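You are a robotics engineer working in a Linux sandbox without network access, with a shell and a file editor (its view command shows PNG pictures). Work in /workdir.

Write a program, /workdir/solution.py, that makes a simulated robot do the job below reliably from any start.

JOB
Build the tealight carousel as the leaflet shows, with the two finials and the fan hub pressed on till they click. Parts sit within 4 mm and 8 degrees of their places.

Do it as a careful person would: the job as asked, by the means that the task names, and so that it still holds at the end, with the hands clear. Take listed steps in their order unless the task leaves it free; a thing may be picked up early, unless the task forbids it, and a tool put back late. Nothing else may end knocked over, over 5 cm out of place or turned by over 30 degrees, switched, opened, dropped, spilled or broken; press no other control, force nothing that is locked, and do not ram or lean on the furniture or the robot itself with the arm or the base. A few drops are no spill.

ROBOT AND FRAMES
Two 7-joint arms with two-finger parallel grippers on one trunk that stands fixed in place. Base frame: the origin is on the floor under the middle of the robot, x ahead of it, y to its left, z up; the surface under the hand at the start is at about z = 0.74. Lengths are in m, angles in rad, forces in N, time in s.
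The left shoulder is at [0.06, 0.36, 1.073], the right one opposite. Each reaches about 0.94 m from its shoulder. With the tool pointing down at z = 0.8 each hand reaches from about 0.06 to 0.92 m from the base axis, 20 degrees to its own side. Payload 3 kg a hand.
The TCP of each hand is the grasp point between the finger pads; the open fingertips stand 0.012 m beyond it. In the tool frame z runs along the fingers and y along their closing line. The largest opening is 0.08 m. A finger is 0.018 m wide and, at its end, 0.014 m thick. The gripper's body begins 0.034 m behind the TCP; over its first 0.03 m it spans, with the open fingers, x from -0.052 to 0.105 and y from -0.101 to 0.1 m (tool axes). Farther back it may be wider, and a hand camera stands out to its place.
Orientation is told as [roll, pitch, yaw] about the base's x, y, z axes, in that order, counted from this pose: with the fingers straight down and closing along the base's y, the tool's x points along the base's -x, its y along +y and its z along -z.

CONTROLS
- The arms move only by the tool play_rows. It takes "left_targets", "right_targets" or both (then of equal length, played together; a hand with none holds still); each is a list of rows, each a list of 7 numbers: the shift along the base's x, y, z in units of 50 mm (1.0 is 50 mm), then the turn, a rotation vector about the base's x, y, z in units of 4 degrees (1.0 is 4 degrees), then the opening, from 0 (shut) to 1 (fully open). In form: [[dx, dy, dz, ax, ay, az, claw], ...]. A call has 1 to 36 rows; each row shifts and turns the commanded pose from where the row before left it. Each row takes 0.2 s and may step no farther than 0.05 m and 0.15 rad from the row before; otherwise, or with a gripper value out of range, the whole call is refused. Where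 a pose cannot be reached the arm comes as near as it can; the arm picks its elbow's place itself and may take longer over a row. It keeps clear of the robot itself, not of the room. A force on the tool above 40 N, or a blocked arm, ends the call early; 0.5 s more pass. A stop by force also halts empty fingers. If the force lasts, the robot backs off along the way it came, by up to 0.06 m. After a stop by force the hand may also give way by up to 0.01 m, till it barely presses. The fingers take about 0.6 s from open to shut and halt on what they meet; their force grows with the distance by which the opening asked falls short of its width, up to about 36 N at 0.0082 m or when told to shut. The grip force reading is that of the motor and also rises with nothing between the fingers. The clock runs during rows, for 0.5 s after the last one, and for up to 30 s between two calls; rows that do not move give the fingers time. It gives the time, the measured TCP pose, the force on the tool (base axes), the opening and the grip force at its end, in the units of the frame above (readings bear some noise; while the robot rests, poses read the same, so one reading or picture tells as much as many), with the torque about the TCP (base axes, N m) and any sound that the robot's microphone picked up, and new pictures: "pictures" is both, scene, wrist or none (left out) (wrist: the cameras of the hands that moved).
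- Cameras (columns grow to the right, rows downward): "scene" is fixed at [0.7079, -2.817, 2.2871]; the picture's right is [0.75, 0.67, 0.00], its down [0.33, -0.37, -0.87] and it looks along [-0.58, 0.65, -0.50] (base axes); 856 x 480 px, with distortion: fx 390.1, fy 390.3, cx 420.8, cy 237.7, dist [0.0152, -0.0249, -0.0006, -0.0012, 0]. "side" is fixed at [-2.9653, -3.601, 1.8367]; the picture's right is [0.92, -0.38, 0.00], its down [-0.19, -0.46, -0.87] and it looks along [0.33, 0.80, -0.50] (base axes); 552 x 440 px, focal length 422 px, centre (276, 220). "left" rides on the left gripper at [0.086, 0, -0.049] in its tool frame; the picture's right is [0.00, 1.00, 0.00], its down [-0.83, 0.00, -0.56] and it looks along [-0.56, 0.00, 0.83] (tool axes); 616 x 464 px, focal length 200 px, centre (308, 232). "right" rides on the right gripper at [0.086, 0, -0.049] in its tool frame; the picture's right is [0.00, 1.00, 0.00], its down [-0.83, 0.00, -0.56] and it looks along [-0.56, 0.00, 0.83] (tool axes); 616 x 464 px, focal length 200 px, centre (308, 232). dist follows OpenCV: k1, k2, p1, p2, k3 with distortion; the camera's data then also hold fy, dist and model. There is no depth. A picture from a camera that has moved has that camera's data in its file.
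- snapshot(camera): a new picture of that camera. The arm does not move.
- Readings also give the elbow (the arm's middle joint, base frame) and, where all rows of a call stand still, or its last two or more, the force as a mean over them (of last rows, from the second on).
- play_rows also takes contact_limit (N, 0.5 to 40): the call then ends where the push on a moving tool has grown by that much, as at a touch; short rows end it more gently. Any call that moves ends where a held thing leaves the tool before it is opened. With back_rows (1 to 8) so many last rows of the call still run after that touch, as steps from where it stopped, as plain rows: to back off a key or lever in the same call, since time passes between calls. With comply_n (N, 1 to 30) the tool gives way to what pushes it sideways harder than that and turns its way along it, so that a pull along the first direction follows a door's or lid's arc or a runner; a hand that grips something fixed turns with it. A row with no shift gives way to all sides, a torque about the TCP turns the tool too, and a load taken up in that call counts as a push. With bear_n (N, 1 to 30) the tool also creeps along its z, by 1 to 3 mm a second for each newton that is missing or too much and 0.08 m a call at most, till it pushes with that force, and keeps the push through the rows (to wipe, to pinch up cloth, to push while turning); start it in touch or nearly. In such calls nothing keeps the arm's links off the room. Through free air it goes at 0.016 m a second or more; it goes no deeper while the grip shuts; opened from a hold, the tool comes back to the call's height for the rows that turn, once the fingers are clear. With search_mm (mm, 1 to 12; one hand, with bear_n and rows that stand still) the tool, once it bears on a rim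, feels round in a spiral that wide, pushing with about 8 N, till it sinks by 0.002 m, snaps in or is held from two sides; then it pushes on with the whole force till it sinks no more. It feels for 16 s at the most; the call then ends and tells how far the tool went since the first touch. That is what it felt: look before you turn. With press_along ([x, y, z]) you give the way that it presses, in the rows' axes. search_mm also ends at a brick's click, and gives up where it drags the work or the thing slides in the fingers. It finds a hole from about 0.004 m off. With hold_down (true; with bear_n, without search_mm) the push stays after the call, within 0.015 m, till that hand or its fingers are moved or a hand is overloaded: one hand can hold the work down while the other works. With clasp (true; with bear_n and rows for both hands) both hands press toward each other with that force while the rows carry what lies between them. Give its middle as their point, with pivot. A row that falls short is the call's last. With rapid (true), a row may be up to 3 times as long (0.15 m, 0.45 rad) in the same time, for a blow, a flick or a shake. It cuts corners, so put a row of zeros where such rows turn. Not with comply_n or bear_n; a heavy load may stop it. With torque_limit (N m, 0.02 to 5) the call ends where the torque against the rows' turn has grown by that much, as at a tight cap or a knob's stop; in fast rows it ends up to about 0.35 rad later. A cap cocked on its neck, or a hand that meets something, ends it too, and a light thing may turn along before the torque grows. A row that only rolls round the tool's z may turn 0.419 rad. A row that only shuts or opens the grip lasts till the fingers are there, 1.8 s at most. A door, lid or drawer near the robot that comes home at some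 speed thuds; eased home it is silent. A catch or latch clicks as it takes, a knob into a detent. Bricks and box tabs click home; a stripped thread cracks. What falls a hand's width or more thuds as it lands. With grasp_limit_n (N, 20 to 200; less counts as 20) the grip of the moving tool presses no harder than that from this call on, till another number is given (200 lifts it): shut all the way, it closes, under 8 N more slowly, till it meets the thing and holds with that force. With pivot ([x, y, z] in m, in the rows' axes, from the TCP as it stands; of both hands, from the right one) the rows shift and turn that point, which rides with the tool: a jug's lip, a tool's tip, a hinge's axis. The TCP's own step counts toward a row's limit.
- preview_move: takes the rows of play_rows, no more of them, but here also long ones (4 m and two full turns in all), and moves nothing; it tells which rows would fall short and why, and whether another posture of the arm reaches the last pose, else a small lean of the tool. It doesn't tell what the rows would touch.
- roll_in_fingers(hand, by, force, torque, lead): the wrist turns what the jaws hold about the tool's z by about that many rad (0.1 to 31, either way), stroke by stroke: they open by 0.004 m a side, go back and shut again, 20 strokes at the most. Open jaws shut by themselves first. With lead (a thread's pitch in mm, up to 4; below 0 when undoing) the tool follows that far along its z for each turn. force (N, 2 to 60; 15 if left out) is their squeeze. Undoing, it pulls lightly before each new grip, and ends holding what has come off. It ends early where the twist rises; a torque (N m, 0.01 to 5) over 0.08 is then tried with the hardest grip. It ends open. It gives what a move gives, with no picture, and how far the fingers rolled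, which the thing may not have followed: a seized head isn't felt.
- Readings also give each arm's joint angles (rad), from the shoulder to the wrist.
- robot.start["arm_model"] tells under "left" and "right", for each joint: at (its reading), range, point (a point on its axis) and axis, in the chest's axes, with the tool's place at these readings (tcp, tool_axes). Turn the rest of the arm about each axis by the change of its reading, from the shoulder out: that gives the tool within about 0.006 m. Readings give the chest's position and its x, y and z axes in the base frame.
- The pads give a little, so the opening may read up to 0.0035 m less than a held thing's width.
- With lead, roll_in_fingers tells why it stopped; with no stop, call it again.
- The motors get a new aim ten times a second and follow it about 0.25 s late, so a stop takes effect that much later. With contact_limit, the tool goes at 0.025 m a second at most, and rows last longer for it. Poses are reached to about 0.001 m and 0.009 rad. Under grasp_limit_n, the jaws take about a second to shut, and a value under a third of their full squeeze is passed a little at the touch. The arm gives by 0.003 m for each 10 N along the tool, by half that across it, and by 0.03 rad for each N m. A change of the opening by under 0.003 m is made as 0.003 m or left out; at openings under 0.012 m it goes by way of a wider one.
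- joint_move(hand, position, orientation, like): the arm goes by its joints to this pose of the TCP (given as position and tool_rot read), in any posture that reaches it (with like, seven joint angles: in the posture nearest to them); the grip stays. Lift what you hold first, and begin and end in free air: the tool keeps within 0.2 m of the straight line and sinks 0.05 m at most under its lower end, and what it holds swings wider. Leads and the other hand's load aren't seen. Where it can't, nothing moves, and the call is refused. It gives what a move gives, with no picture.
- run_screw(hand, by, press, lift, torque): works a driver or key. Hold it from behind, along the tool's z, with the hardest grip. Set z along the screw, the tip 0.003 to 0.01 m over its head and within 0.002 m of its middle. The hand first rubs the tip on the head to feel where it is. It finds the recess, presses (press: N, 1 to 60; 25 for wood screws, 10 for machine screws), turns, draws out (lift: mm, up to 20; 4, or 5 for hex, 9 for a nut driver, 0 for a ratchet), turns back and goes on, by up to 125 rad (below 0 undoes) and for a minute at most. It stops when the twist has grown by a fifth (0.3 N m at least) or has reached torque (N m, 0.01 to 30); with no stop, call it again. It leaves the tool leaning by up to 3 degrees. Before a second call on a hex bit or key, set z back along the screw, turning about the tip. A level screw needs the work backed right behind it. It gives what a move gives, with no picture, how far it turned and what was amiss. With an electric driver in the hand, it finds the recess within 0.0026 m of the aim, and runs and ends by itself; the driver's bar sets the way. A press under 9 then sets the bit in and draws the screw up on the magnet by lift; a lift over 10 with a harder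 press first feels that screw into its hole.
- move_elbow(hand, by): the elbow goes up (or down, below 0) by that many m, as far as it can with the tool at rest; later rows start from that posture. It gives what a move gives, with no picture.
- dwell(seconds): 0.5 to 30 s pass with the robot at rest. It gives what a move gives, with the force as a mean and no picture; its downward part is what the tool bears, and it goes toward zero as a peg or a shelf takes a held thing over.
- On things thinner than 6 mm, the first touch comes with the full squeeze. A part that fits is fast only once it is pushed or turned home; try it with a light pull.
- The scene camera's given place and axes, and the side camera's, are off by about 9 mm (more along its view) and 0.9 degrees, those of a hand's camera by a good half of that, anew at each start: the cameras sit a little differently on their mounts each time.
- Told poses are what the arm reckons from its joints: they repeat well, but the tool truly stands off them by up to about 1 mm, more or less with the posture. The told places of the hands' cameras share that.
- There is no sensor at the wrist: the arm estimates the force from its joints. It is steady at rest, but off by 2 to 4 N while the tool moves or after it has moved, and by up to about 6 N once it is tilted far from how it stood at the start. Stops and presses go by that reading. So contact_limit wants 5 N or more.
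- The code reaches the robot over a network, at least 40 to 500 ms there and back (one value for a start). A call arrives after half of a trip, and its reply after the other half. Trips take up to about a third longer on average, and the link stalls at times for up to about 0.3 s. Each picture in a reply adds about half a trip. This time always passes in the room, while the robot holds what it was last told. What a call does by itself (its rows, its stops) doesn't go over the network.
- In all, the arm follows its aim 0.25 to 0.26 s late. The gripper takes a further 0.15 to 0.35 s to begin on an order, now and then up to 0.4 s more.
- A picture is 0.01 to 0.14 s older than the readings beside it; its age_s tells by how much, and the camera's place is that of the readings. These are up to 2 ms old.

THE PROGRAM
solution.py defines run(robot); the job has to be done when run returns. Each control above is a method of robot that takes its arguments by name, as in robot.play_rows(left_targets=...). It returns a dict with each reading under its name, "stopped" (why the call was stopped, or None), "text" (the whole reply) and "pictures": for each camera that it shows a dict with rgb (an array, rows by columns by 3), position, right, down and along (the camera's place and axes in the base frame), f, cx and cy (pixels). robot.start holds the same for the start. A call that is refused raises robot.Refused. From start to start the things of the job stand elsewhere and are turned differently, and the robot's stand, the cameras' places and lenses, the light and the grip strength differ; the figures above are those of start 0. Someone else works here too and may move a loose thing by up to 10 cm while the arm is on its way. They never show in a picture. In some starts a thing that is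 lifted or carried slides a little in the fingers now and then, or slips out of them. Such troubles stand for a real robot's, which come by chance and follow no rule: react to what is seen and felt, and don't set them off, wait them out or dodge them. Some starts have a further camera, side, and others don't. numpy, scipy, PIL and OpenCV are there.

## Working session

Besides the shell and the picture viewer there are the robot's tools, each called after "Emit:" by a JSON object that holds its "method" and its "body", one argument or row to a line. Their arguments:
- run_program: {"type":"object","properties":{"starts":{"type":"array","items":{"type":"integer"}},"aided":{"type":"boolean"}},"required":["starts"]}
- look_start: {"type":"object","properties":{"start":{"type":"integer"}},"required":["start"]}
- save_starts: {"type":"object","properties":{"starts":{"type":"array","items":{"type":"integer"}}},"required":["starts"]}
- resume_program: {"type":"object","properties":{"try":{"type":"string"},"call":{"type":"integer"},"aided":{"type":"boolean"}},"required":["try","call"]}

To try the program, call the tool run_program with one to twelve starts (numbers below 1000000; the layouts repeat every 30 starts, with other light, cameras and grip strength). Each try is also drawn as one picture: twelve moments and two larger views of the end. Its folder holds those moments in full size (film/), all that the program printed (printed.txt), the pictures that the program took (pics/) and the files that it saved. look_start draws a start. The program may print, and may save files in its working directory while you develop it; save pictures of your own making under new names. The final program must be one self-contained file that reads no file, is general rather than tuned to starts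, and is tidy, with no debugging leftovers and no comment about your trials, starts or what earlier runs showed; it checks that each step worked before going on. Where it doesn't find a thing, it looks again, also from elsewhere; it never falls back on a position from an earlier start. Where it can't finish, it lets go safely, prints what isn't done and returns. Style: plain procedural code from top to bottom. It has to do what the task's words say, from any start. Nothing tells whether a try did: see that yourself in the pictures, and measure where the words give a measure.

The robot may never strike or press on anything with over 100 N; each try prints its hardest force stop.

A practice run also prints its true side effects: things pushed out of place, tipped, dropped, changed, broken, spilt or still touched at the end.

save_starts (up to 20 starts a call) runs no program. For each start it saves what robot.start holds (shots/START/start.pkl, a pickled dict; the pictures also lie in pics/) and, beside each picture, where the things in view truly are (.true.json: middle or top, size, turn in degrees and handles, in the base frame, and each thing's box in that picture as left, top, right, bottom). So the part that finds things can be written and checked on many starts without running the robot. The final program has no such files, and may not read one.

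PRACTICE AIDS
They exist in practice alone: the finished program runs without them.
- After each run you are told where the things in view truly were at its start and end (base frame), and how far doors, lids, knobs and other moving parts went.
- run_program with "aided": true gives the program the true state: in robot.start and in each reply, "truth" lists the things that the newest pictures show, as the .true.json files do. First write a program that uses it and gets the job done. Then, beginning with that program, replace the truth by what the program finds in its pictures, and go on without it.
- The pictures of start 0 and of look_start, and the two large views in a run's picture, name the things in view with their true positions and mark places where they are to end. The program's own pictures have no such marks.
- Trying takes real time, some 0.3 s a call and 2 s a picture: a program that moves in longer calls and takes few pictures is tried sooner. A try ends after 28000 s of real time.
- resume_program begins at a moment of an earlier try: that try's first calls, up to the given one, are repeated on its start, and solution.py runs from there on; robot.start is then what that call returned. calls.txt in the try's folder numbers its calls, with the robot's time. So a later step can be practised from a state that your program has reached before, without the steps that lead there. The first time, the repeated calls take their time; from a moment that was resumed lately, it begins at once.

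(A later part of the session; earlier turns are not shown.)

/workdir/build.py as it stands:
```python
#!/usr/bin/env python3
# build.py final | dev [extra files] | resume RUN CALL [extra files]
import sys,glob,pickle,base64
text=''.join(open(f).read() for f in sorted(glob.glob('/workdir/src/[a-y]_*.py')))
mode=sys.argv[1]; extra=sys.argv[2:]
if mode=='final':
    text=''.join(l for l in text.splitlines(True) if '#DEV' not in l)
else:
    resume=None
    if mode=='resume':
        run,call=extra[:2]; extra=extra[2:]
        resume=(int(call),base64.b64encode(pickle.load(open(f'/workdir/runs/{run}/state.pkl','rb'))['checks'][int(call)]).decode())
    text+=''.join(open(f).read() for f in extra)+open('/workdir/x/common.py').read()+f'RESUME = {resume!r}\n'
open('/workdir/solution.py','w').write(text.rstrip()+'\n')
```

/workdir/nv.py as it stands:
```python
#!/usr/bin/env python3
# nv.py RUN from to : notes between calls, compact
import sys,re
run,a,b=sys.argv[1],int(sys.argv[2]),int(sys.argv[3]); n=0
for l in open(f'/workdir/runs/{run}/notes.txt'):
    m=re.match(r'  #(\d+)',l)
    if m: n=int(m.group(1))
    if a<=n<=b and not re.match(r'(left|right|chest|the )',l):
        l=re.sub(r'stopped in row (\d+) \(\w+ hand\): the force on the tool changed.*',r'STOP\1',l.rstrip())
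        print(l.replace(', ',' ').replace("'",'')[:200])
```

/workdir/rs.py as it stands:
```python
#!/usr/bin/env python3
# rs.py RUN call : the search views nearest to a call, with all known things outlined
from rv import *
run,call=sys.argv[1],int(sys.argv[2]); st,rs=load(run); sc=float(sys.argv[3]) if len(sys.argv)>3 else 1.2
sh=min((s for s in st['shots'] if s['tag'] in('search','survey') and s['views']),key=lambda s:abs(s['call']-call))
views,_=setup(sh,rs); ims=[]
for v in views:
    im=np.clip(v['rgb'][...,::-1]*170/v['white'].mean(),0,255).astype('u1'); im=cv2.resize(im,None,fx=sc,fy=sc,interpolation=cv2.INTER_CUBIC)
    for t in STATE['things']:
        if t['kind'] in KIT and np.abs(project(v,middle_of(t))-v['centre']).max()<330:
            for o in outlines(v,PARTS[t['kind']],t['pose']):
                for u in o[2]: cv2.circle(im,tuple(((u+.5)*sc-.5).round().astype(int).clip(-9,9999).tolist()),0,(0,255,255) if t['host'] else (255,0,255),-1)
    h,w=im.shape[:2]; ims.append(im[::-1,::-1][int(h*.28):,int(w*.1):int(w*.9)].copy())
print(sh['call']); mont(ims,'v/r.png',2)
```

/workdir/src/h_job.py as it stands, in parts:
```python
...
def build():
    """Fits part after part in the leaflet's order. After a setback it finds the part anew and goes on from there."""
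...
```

View /workdir/v/r.png

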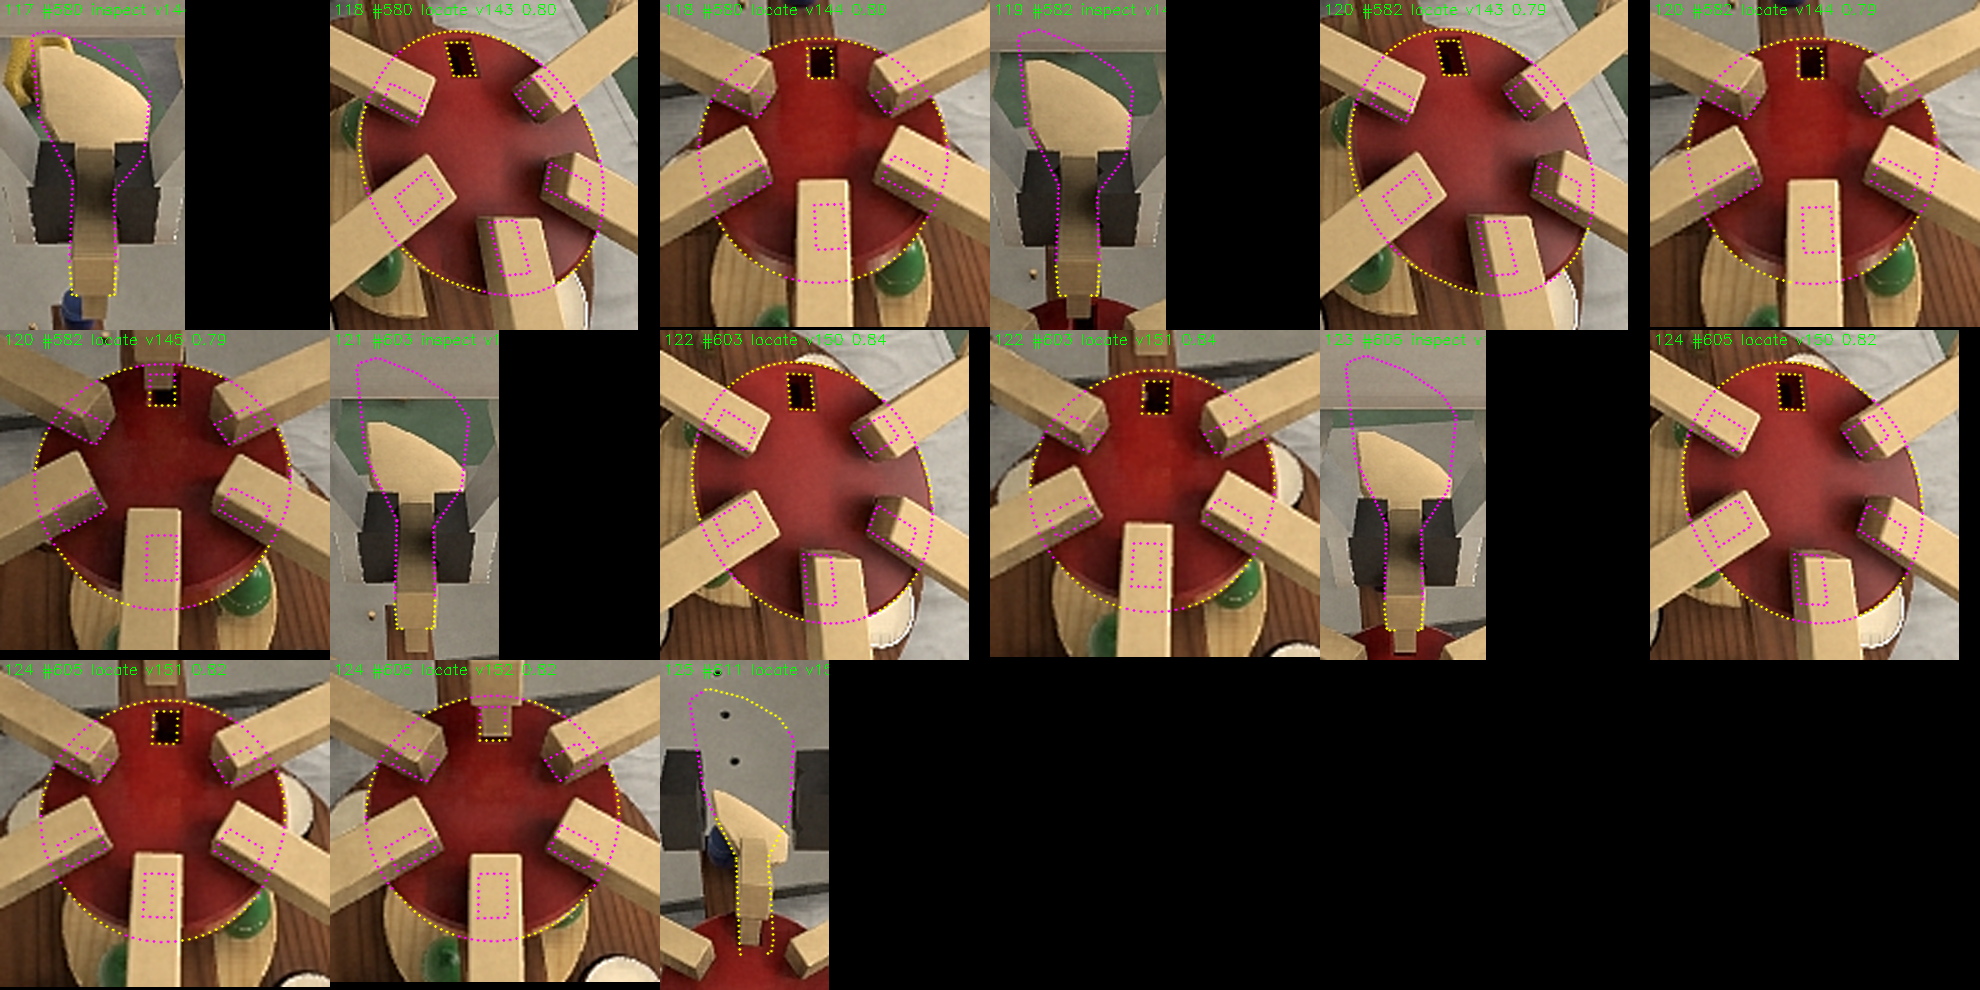

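```bash
cd /workdir && ./nv.py 019_start76 650 700 | grep -v "shown\|PIC" | cut -c1-150 | head -48; python3 rs.py 019_start76 687 1.3; echo; ./nv.py 019_start82 400 493 | grep -v "shown\|PIC" | cut -c1-150 | head -40
```

```text
  #652 p l 16  t=1464.2 [0.5672 -0.0103 0.9754] [0.1 0.0 55.8] F [-1.6 2.6 0.3] w 0.0092 26.2
  #655 p l 33  t=1474.2 [0.59 -0.0308 0.967] [-1.9 -2.6 -163.7] F [-0.4 -0.7 2.8] w 0.0092 26.0
  #657 p l 6  t=1478.0 [0.6161 0.0191 0.9609] [-2.0 -2.5 -164.1] F [-0.2 -0.9 1.5] w 0.0092 26.0
inspect vane 0.78 [-0.1 0.2 0.1 -0.0 -0.2 -0.1]
locate hub 2 0.55 [-1.2 0.1 0.3 2.1 6.5 14.9] [0.5785 0.0104 0.8838] tilt 11.9
  #659 p l 9  t=1482.5 [0.6171 0.028 0.9421] [-5.7 -7.4 -149.1] F [-1.2 0.5 14.2] w 0.0095 26.0
  #661 p l 15  t=1487.0 [0.5992 -0.004 0.9687] [-0.6 0.1 146.4] F [-2.8 -2.4 2.0] w 0.0092 25.8
  #663 p l 16  t=1491.9 [0.5943 0.0285 0.9758] [-0.1 0.0 -124.3] F [-0.2 -1.0 1.5] w 0.0092 25.8
  #666 p l 16  t=1498.3 [0.5606 0.0222 0.9753] [0.2 -0.1 -34.2] F [-0.6 0.5 1.9] w 0.0092 26.3
  #669 p l 16  t=1504.7 [0.5682 -0.0109 0.9855] [-0.2 0.2 55.8] F [-1.0 1.3 2.2] w 0.0092 26.2
  #671 p l 31  t=1513.6 [0.4655 0.2989 0.8199] [0.1 -0.7 -89.5] F [-2.4 0.9 1.6] w 0.0092 26.4
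inspect vane 1.0 [-1.1 -0.2 -3.3 -0.1 -7.6 0.1]
  #673 p l 9 {contact_limit: 6} t=1517.8 [0.4654 0.2988 0.7959] [0.1 -0.7 -90.0] F [-0.4 2.4 3.1] w 0.0092 26.4 STOP8
  #674 p l 2  t=1519.4 [0.4655 0.2988 0.7959] [0.1 -0.7 -90.0] F [-0.4 2.0 2.3] w 0.0222 0.0
  #675 p l 6  t=1521.5 [0.4654 0.299 0.8305] [0.1 -0.7 -90.0] F [0.3 0.3 0.4] w 0.0222 0.0
SAY setback vane at call 675
  #677 p l 20  t=1527.0 [0.4899 0.3313 0.9154] [0.4 -0.1 176.2] F [-0.7 -1.9 1.8] w 0.08 0.0
  #680 p l 16  t=1533.3 [0.467 0.3566 0.9158] [0.0 0.0 -94.2] F [-1.0 -1.1 1.9] w 0.08 0.1
  #683 p l 16  t=1539.6 [0.4415 0.3337 0.9159] [0.1 -0.1 -4.2] F [0.3 -0.2 0.7] w 0.08 0.0
  #686 p l 16  t=1546.0 [0.4631 0.3086 0.9159] [0.0 -0.1 86.4] F [1.1 0.5 0.9] w 0.08 0.1
  cand vane False [-120.254 322.6164 14.4819] 31 score 0.80 good 0.95 low 19.5 True
searched [0.4651 0.3324 0.7813] 4 {hub: 1 finial: 2 tree: 3 turntable: 1 pillar: 2 beam: 1 vane: 6 tealight: 4}
CHECKPOINT 687 vane real 851
choose vane inf
choose vane inf
  #689 p l 36  t=1557.6 [0.4831 0.3288 0.9155] [-0.3 0.1 175.7] F [-1.9 -0.1 1.4] w 0.08 0.2
  #690 p l 2  t=1559.0 [0.485 0.3298 0.9156] [0.2 0.1 175.9] F [-2.1 0.3 2.1] w 0.08 0.0
  #693 p l 16  t=1565.2 [0.4622 0.3544 0.9154] [0.2 0.1 -93.7] F [0.6 -2.7 1.1] w 0.08 0.0
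  #696 p l 16  t=1571.5 [0.4368 0.3334 0.9157] [0.1 -0.1 -4.0] F [-0.1 0.9 3.3] w 0.08 0.1
  #699 p l 16  t=1577.8 [0.4596 0.3086 0.9158] [-0.1 -0.2 85.8] F [-1.1 -1.1 1.0] w 0.08 0.2
  cand vane False [-120.3167 322.4802 14.5988] 31 score 0.81 good 0.95 low 19.5 True
searched [0.4608 0.3317 0.774] 4 {hub: 1 finial: 2 tree: 3 turntable: 1 pillar: 2 beam: 1 vane: 6 tealight: 4}
CHECKPOINT 700 vane real 862
choose vane inf
choose vane inf
687

  #400 p l 18  t=821.9 [0.6037 0.1921 0.955] [0.2 0.2 -110.1] F [1.8 0.8 3.7] w 0.016 33.0
  #403 p l 16  t=827.1 [0.5725 0.1782 0.9557] [-0.1 -0.1 -19.8] F [1.9 2.6 2.6] w 0.016 32.9
  #406 p l 17  t=832.6 [0.5871 0.1469 0.9953] [0.0 0.3 70.3] F [2.3 3.0 2.3] w 0.016 33.3
  #408 p l 27  t=840.2 [0.6986 -0.0075 0.8973] [1.2 -4.7 -75.0] F [1.8 2.2 2.6] w 0.016 33.1
inspect pillar 0.68 [-0.8 1.5 3.2 -1.0 -0.7 0.0]
  #410 p l 8 {contact_limit: 6} t=843.8 [0.6991 -0.0066 0.8728] [1.2 -4.7 -75.0] F [1.4 2.4 2.9] w 0.016 32.6 STOP8
  #411 p l 2  t=845.2 [0.6991 -0.0067 0.8728] [1.1 -4.7 -75.0] F [1.3 2.2 1.7] w 0.03 0.1
  #412 p l 6  t=847.1 [0.6985 -0.0069 0.9071] [1.1 -4.7 -74.9] F [2.0 -0.5 -1.5] w 0.03 0.0
SAY setback pillar at call 412
  #413 p l 31  t=854.0 [0.3305 0.5487 1.0496] [0.2 -0.1 0.2] F [1.8 0.3 0.8] w 0.03 0.1
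  #415 p r 30  t=861.7 [0.6864 0.0132 0.9153] [0.0 -0.1 -61.1] F [-1.1 0.3 1.1] w 0.0798 0.1
  #418 p r 16  t=866.9 [0.678 -0.0178 0.9156] [-0.1 0.1 28.8] F [-0.5 1.0 0.9] w 0.0798 0.0
  #421 p r 16  t=872.1 [0.7101 -0.0273 0.9163] [0.0 0.3 119.2] F [-0.6 1.3 1.2] w 0.0798 0.1
  #424 p r 16  t=877.2 [0.7197 0.0054 0.9161] [0.0 0.0 -151.0] F [0.0 0.5 1.4] w 0.0798 0.0
  cand pillar False [20.7547 -107.3973 42.3108] 0 score 0.44 good 0.17 low -9.9 False
  cand pillar False [28.0999 -104.6613 30.5744] 0 score 0.45 good 0.16 low -21.6 False
  cand pillar False [42.5628 -112.8089 40.717] 0 score 0.40 good 0.19 low -11.5 False
  cand pillar False [23.5929 -106.7669 51.1187] 0 score 0.42 good 0.18 low -1.1 True
  cand pillar False [53.8075 -114.6077 36.1449] 0 score 0.41 good 0.16 low -16.1 False
  cand pillar False [60.496 -115.8181 30.4196] 0 score 0.39 good 0.20 low -21.8 False
  cand pillar False [60.6098 -115.879 38.5054] 0 score 0.37 good 0.18 low -13.7 False
  cand pillar True [-76.3423 -73.2092 152.7561] 101 score 0.73 good 0.27 low 156.9 False
  cand pillar True [-57.1393 -99.5022 153.6217] 102 score 0.74 good 0.45 low 157.1 False
  cand pillar True [-62.1863 -85.3376 149.6197] 114 score 0.71 good 0.53 low 142.7 False
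  cand pillar True [-61.734 -86.6509 145.4734] 110 score 0.74 good 0.68 low 142.2 False
  cand pillar True [-36.3274 -110.0156 163.0191] 114 score 0.70 good 0.24 low 156.5 False
  cand pillar True [-42.9264 -103.7306 158.5915] 103 score 0.73 good 0.59 low 161.3 False
  cand pillar True [-82.284 -67.527 140.8118] 94 score 0.72 good 0.29 low 149.6 False
  cand pillar True [-54.2636 -92.2791 144.3591] 107 score 0.72 good 0.58 low 144.1 False
  cand pillar True [-32.4424 -108.8637 150.3372] 108 score 0.69 good 0.11 low 148.9 False
  cand pillar True [32.5931 -105.6952 15.6054] 141 score 0.60 good 0.33 low -11.1 False
  cand pillar True [51.2432 -113.8647 -8.7709] 87 score 0.69 good 0.53 low -1.5 False
  cand pillar True [31.4661 -119.9524 7.9241] 128 score 0.59 good 0.32 low -9.8 False
  cand pillar True [35.7367 -108.9176 -12.0309] 81 score 0.63 good 0.43 low -10.2 False
  cand pillar True [64.7338 -113.9458 -9.3389] 87 score 0.62 good 0.50 low -1.4 True
  cand pillar True [-78.1623 -75.7172 160.8394] 67 score 0.70 good 0.51 low 147.9 False
  cand pillar True [46.9462 -111.5774 -9.1067] 90 score 0.72 good 0.80 low 1.1 True
searched [0.6991 -0.0064 0.8349] 4 {hub: 1 finial: 2 tree: 3 turntable: 1 pillar: 2 beam: 1 vane: 6 tealight: 4}
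CHECKPOINT 425 pillar real 579
choose pillar 1.51 right [0.6989 -0.0635 0.8476 45.0 -8.0 -0.0] [0.5979 0.0899 0.8492 61.9099 -8.0 0.0]
```

View /workdir/v/r.png

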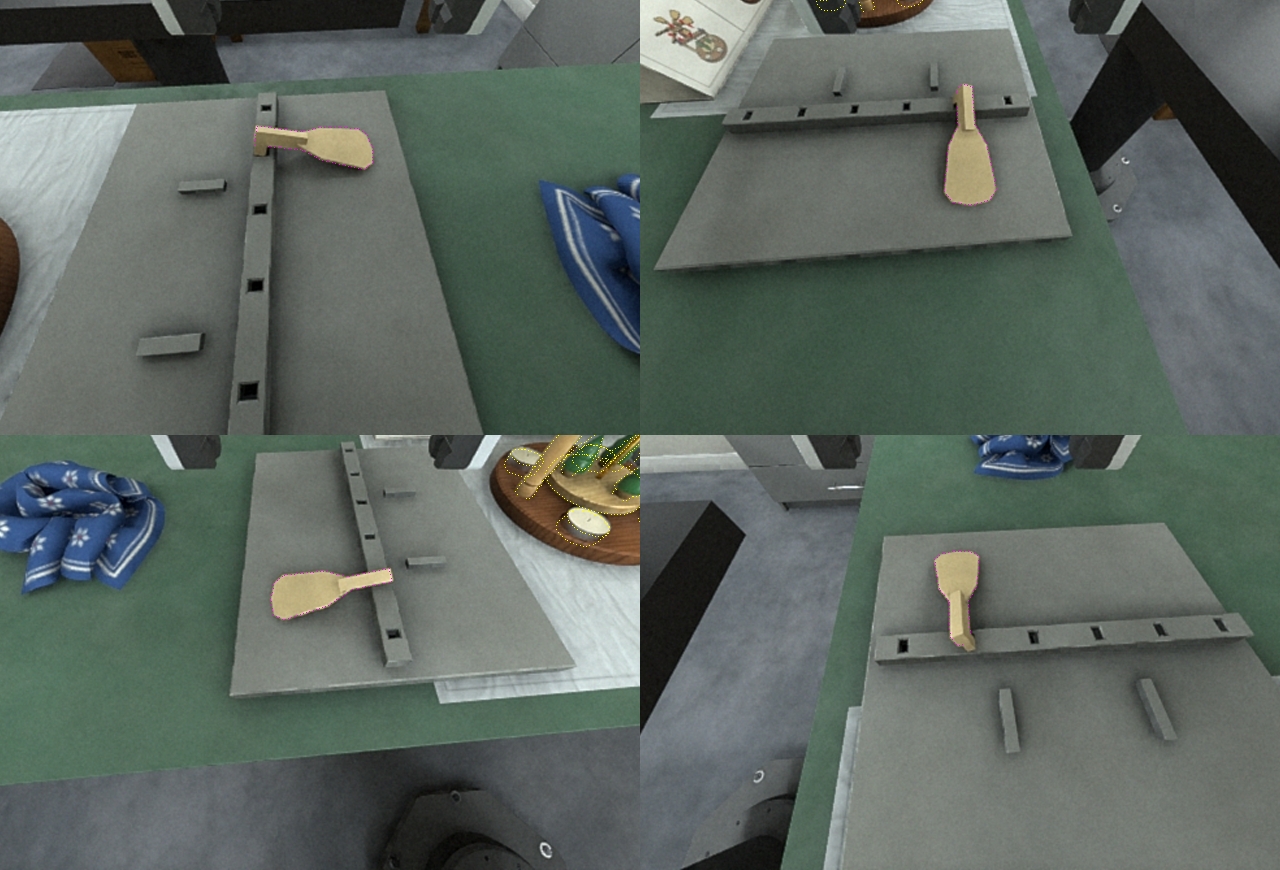

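```bash
cd /workdir && ./nv.py 019_start76 585 645 | grep  "inserted\|locate\|inspect\|felt\|over\|choose\|STOP" | cut -c1-150; echo;  ./nv.py 019_start82 195 400 | grep  "inserted\|locate\|inspect\|felt\|over\|choose\|STOP\|SAY\|left the" | cut -c1-150 | sed -n '1,8p;30,80p'; python3 rv.py 019_start76 600-660 300 8
```

```text
inspect vane 0.92 [-0.5 0.1 1.1 -0.0 -1.3 0.0]
locate hub 2 0.83 [-1.0 0.6 -0.1 -0.1 0.3 -0.0] [0.58 0.0095 0.8832] tilt 0.8
inspect vane 0.93 [-0.2 -0.0 0.4 -0.0 -0.2 -0.1]
locate hub 3 0.81 [-0.2 0.3 -0.4 0.6 0.2 -0.3] [0.5798 0.0098 0.8828] tilt 0.6
over [0.4 -0.0 12.6 -0.1 0.2 0.1]
inserted vane [0.3881 -1.4402 -0.8972]
choose vane 1.77 left [0.4668 0.2985 0.7894 -88.6695 -2.8675 -0.3394] [0.6105 -0.0076 0.923 -209.984 -0.424 0.3978]
locate vane 2 0.98 [-1.0 0.9 0.1 -0.6 -0.6 -1.0] [0.4661 0.2847 0.7752] tilt 3.4
inspect vane 0.91 [0.2 -0.2 0.7 -0.1 0.6 -0.3]
locate hub 2 0.56 [-0.7 -1.6 -0.3 -2.1 3.7 13.7] [0.5791 0.0082 0.8825] tilt 4.8
inspect vane 0.97 [-0.1 0.0 -0.6 0.2 -0.3 -0.0]
locate hub 3 0.57 [1.1 1.1 -0.3 1.3 -2.9 2.2] [0.5801 0.0093 0.8822] tilt 1.8
over [-0.1 -0.2 12.8 0.1 0.1 -0.1]
inserted vane [1.4254 -1.2555 12.155]
felt [-0.5746 -0.9555 12.355]
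inspect vane 0.92 [-0.3 -0.1 -0.3 0.1 -2.9 0.1]
locate hub 2 0.52 [-1.6 -0.5 -0.5 2.2 8.7 12.5] [0.5785 0.0088 0.8818] tilt 9.5
inspect vane 0.94 [0.0 0.0 0.2 -0.3 0.1 0.0]
locate hub 3 0.52 [1.1 1.5 1.7 3.1 -4.2 17.5] [0.5797 0.0103 0.8835] tilt 5.3
over [0.4 -0.4 13.4 -0.2 -0.1 -0.2]
inserted vane [1.3591 -0.6499 12.8059]
felt [1.1591 -2.8499 12.2059]

choose turntable 1.35 right [0.6693 -0.1655 0.8749 75.0 0.0 0.0] [0.5949 0.1712 0.8764 76.5102 0.0 0.0]
locate turntable 2 0.98 [-0.3 -0.1 0.1 -0.4 0.3 -0.0] [0.669 -0.1655 0.7585] tilt 0.5
  #211 p r 25  t=396.8 [0.6704 -0.165 0.9572] [0.1 0.4 75.0] F [-0.1 1.1 0.4] w 0.0 23.6 stopped in row 4 (right hand): the held thing left the tool; 
SAY setback turntable at call 213
choose turntable 1.26 right [0.6694 -0.1655 0.8747 90.0 0.0 0.0] [0.5949 0.1712 0.8764 91.5102 0.0 0.0]
locate turntable 2 0.95 [-0.2 -0.3 0.2 0.1 0.2 0.4] [0.6693 -0.1658 0.7584] tilt 0.3
inspect turntable 0.97 [-0.4 -0.1 0.2 -0.1 -0.3 -0.1]
locate base 2 0.95 [0.0 -0.8 -0.7 0.0 0.0 0.1] [0.5949 0.1704 0.7592] tilt 0.0
choose tree 3.45 left [0.5489 -0.1536 0.7801 -180.0 22.0 0.0] [0.6106 0.2001 0.7967 17.4195 20.7049 -1.314]
locate tree 2 0.87 [0.5 0.3 -0.4 0.0 0.0 0.0] [0.5529 -0.1532 0.7584] tilt 0.0
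inspect tree 0.76 [0.7 0.2 0.3 -0.4 1.8 -0.1]
locate turntable 2 0.92 [0.6 -0.6 0.1 2.8 3.3 -0.2] [0.5947 0.1704 0.7609] tilt 2.6
inspect tree 0.81 [-0.1 0.0 -0.4 0.0 -0.9 -0.0]
locate turntable 3 0.92 [-0.1 -0.0 0.1 0.0 0.1 0.0] [0.5945 0.1704 0.761] tilt 2.7
over [0.4 0.3 11.3 -0.2 -0.4 -0.1]
inserted tree [1.5601 0.6713 -3.3532]
locate tree 1 0.73 [1.1 1.2 -0.3 -2.1 -1.8 0.0] [0.6103 0.1986 0.7758] tilt 0.0
choose pillar 1.39 left [0.6992 -0.0073 0.8635 -75.0 0.0 0.0] [0.5927 0.2504 0.8488 -58.4581 0.0 0.0]
locate pillar 2 0.53 [0.8 1.1 -0.1 0.5 -0.4 0.0] [0.7 -0.0063 0.7738] tilt 0.7
inspect pillar 0.51 [5.6 -0.5 3.4 0.3 3.6 0.0]
locate base 2 0.96 [0.3 -0.3 0.5 0.0 0.0 0.6] [0.5952 0.1701 0.7598] tilt 0.0
inspect pillar 0.58 [1.0 -1.2 -0.6 0.8 0.6 -0.1]
locate base 3 0.96 [0.0 -0.0 -0.0 0.0 0.0 -0.2] [0.5952 0.1701 0.7597] tilt 0.0
over [1.7 0.1 23.2 -0.3 -0.3 0.5]
inserted pillar [0.4594 0.3774 23.2328]
felt [0.8594 -1.8226 23.2328]
inspect pillar 0.69 [-0.5 1.8 2.4 -1.1 -0.4 0.1]
locate base 2 0.97 [0.0 0.2 -0.1 0.0 0.0 -0.0] [0.5952 0.1703 0.7596] tilt 0.0
inspect pillar 0.73 [-0.1 -0.4 1.3 0.1 -0.1 -0.0]
locate base 3 0.96 [0.0 -0.1 0.0 0.0 0.0 -0.0] [0.5953 0.1702 0.7596] tilt 0.0
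over [0.7 -0.4 19.7 0.0 0.2 -0.1]
inserted pillar [0.2608 -0.1455 19.6765]
felt [0.7608 -1.8455 19.5765]
inspect pillar 0.64 [1.1 0.6 -2.0 -0.3 0.7 0.1]
locate base 2 0.97 [0.1 0.2 0.0 0.0 0.0 -0.1] [0.5954 0.1704 0.7597] tilt 0.0
inspect pillar 0.6 [0.9 -1.3 -0.7 0.8 0.6 -0.0]
locate base 3 0.96 [0.1 -0.1 0.1 0.0 0.0 -0.0] [0.5954 0.1703 0.7598] tilt 0.0
over [1.5 -0.0 22.2 -0.1 -0.1 -0.0]
inserted pillar [0.1465 -0.3475 22.1012]
felt [0.7465 -2.7475 22.0012]
```

View /workdir/v/r.png

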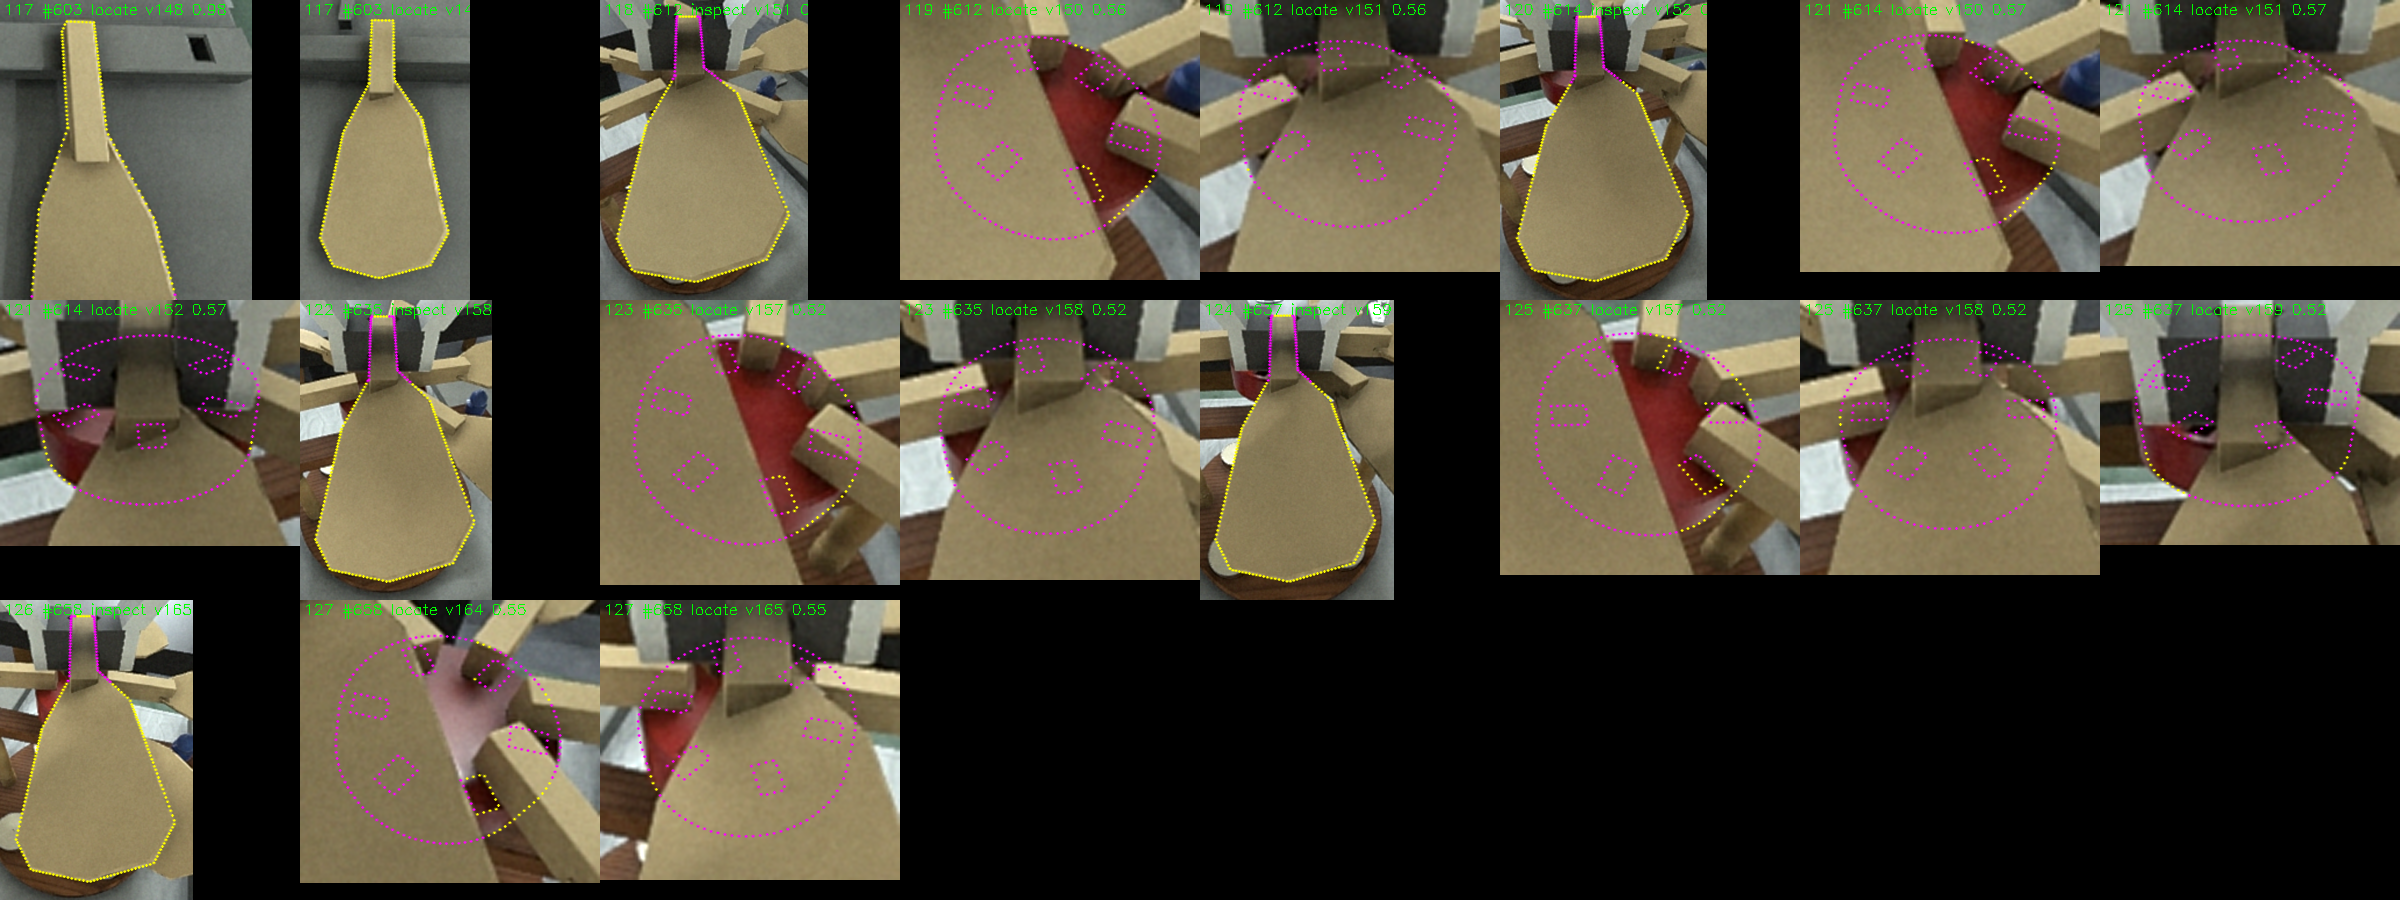

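```bash
cd /workdir
python3 - <<'E'
import glob,re,numpy as np,collections
D=collections.defaultdict(list)
for f in sorted(glob.glob('runs/01[89]_*/notes.txt')):
    n=0
    for l in open(f):
        m=re.match(r'  #(\d+)',l)
        if m:n=int(m.group(1))
        m=re.match(r'inspect (\w+) ([\d.]+) (\[.*\])',l)
        if m and n<700: D[m.group(1)].append((f[-12:-10],n,float(m.group(2)),eval(m.group(3))))
for k,v in D.items():
    g=np.array([x[2] for x in v]); d=np.array([x[3] for x in v])
    print(k,len(v),'good',np.percentile(g,[2,10,50,90]).round(2),'sd',d.std(0).round(1))
    print('    ',[(x[0],x[1],x[2],x[3][0],x[3][2],x[3][4]) for x in v if abs(x[3][2])>2.6 or abs(x[3][4])>3.3 or abs(x[3][0])>2.5][:14])
E
python3 rv.py 019_start82 pillar 330 8
```

```text
tealight 164 good [0.53 0.66 0.77 0.87] sd [0.5 0.4 0.6 0.6 1.5 0.1]
     [('66', 171, 0.44, -0.8, -0.3, -3.4), ('70', 84, 0.84, 1.3, 0.4, 3.5), ('70', 160, 0.52, 1.2, -1.0, 6.0), ('73', 151, 0.61, -1.3, -0.8, -3.8), ('73', 187, 0.61, -1.3, -0.7, -3.8), ('76', 151, 0.54, -0.1, 0.9, -3.5), ('76', 182, 0.85, 1.9, 0.1, 4.0), ('77', 154, 0.58, -1.4, -0.4, -4.0), ('82', 132, 0.81, -0.9, -0.5, -3.7)]
turntable 39 good [0.77 0.89 0.92 0.97] sd [2.8 0.2 3.4 0.2 1.4 3.6]
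     [('67', 208, 0.44, 4.1, -4.9, 1.8), ('67', 224, 0.97, -15.4, 20.7, -8.0), ('81', 205, 0.92, 6.9, -0.3, 3.3)]
tree 108 good [0.65 0.68 0.75 0.82] sd [0.5 0.2 1.1 0.4 1.3 0.1]
     [('63', 257, 0.76, -0.5, 3.8, 1.1), ('65', 349, 0.76, -3.1, 9.5, -1.6), ('70', 296, 0.65, 2.1, 0.4, 5.5), ('83', 284, 0.78, 1.4, 0.9, 3.8)]
pillar 77 good [0.59 0.72 0.83 0.93] sd [0.8 0.5 0.9 0.3 0.5 0.1]
     [('82', 343, 0.51, 5.6, 3.4, 3.6), ('82', 409, 0.68, -0.8, 3.2, -0.7)]
beam 62 good [0.73 0.75 0.82 0.89] sd [0.2 0.2 0.2 0.1 0.1 0.1]
     []
finial 68 good [0.78 0.81 0.88 0.92] sd [0.5 0.3 0.5 0.1 1.8 0. ]
     [('70', 654, 0.9, 0.9, -0.1, 3.4), ('71', 656, 0.81, 1.2, 0.0, 4.4), ('74', 354, 0.89, 1.0, 0.2, 3.8), ('75', 383, 0.89, -1.0, -0.3, -3.8), ('83', 390, 0.85, 1.0, -0.0, 4.0)]
hub 32 good [0.77 0.81 0.83 0.89] sd [0.3 0.3 0.4 0.5 0.4 0.6]
     []
vane 186 good [0.66 0.79 0.93 0.98] sd [0.4 0.3 0.7 0.5 1.2 0.2]
     [('65', 697, 0.85, -1.9, 1.7, -5.8), ('68', 555, 0.9, -0.5, 2.7, -2.1), ('73', 580, 0.73, -1.1, 1.0, -4.0), ('73', 582, 0.8, -1.0, 1.0, -3.4), ('73', 603, 0.65, -1.3, 0.6, -4.3), ('73', 605, 0.7, -1.2, 1.2, -3.5), ('74', 545, 0.68, -0.4, 2.9, -1.3), ('76', 490, 0.86, -0.8, 0.2, -4.6), ('76', 672, 1.0, -1.1, -3.3, -7.6), ('83', 582, 0.4, -0.2, 3.2, -0.9), ('83', 584, 0.61, -0.1, -3.2, -0.1)]
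```

View /workdir/v/r.png

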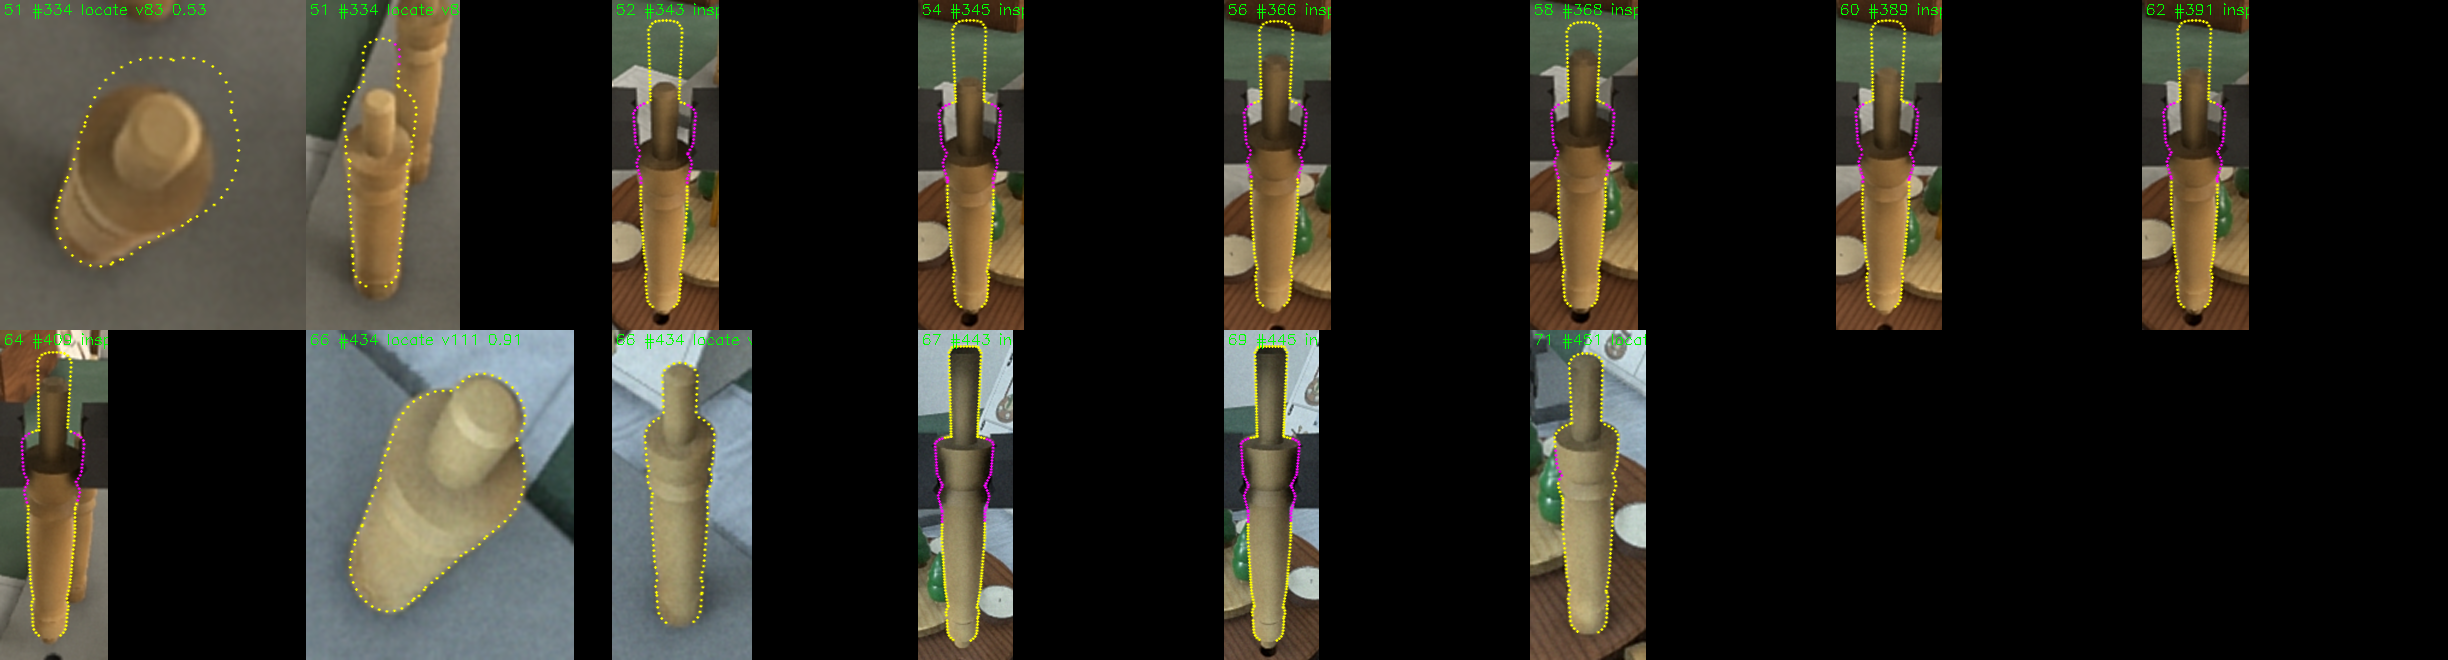

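```bash
cd /workdir && wc -l src/*.py
```

```text
   96 src/a_geometry.py
   83 src/b_parts.py
  379 src/c_vision.py
   78 src/d_motion.py
  156 src/e_room.py
  126 src/e_things.py
  177 src/f_survey.py
  130 src/g_grasp.py
  214 src/h_job.py
 1439 total
```

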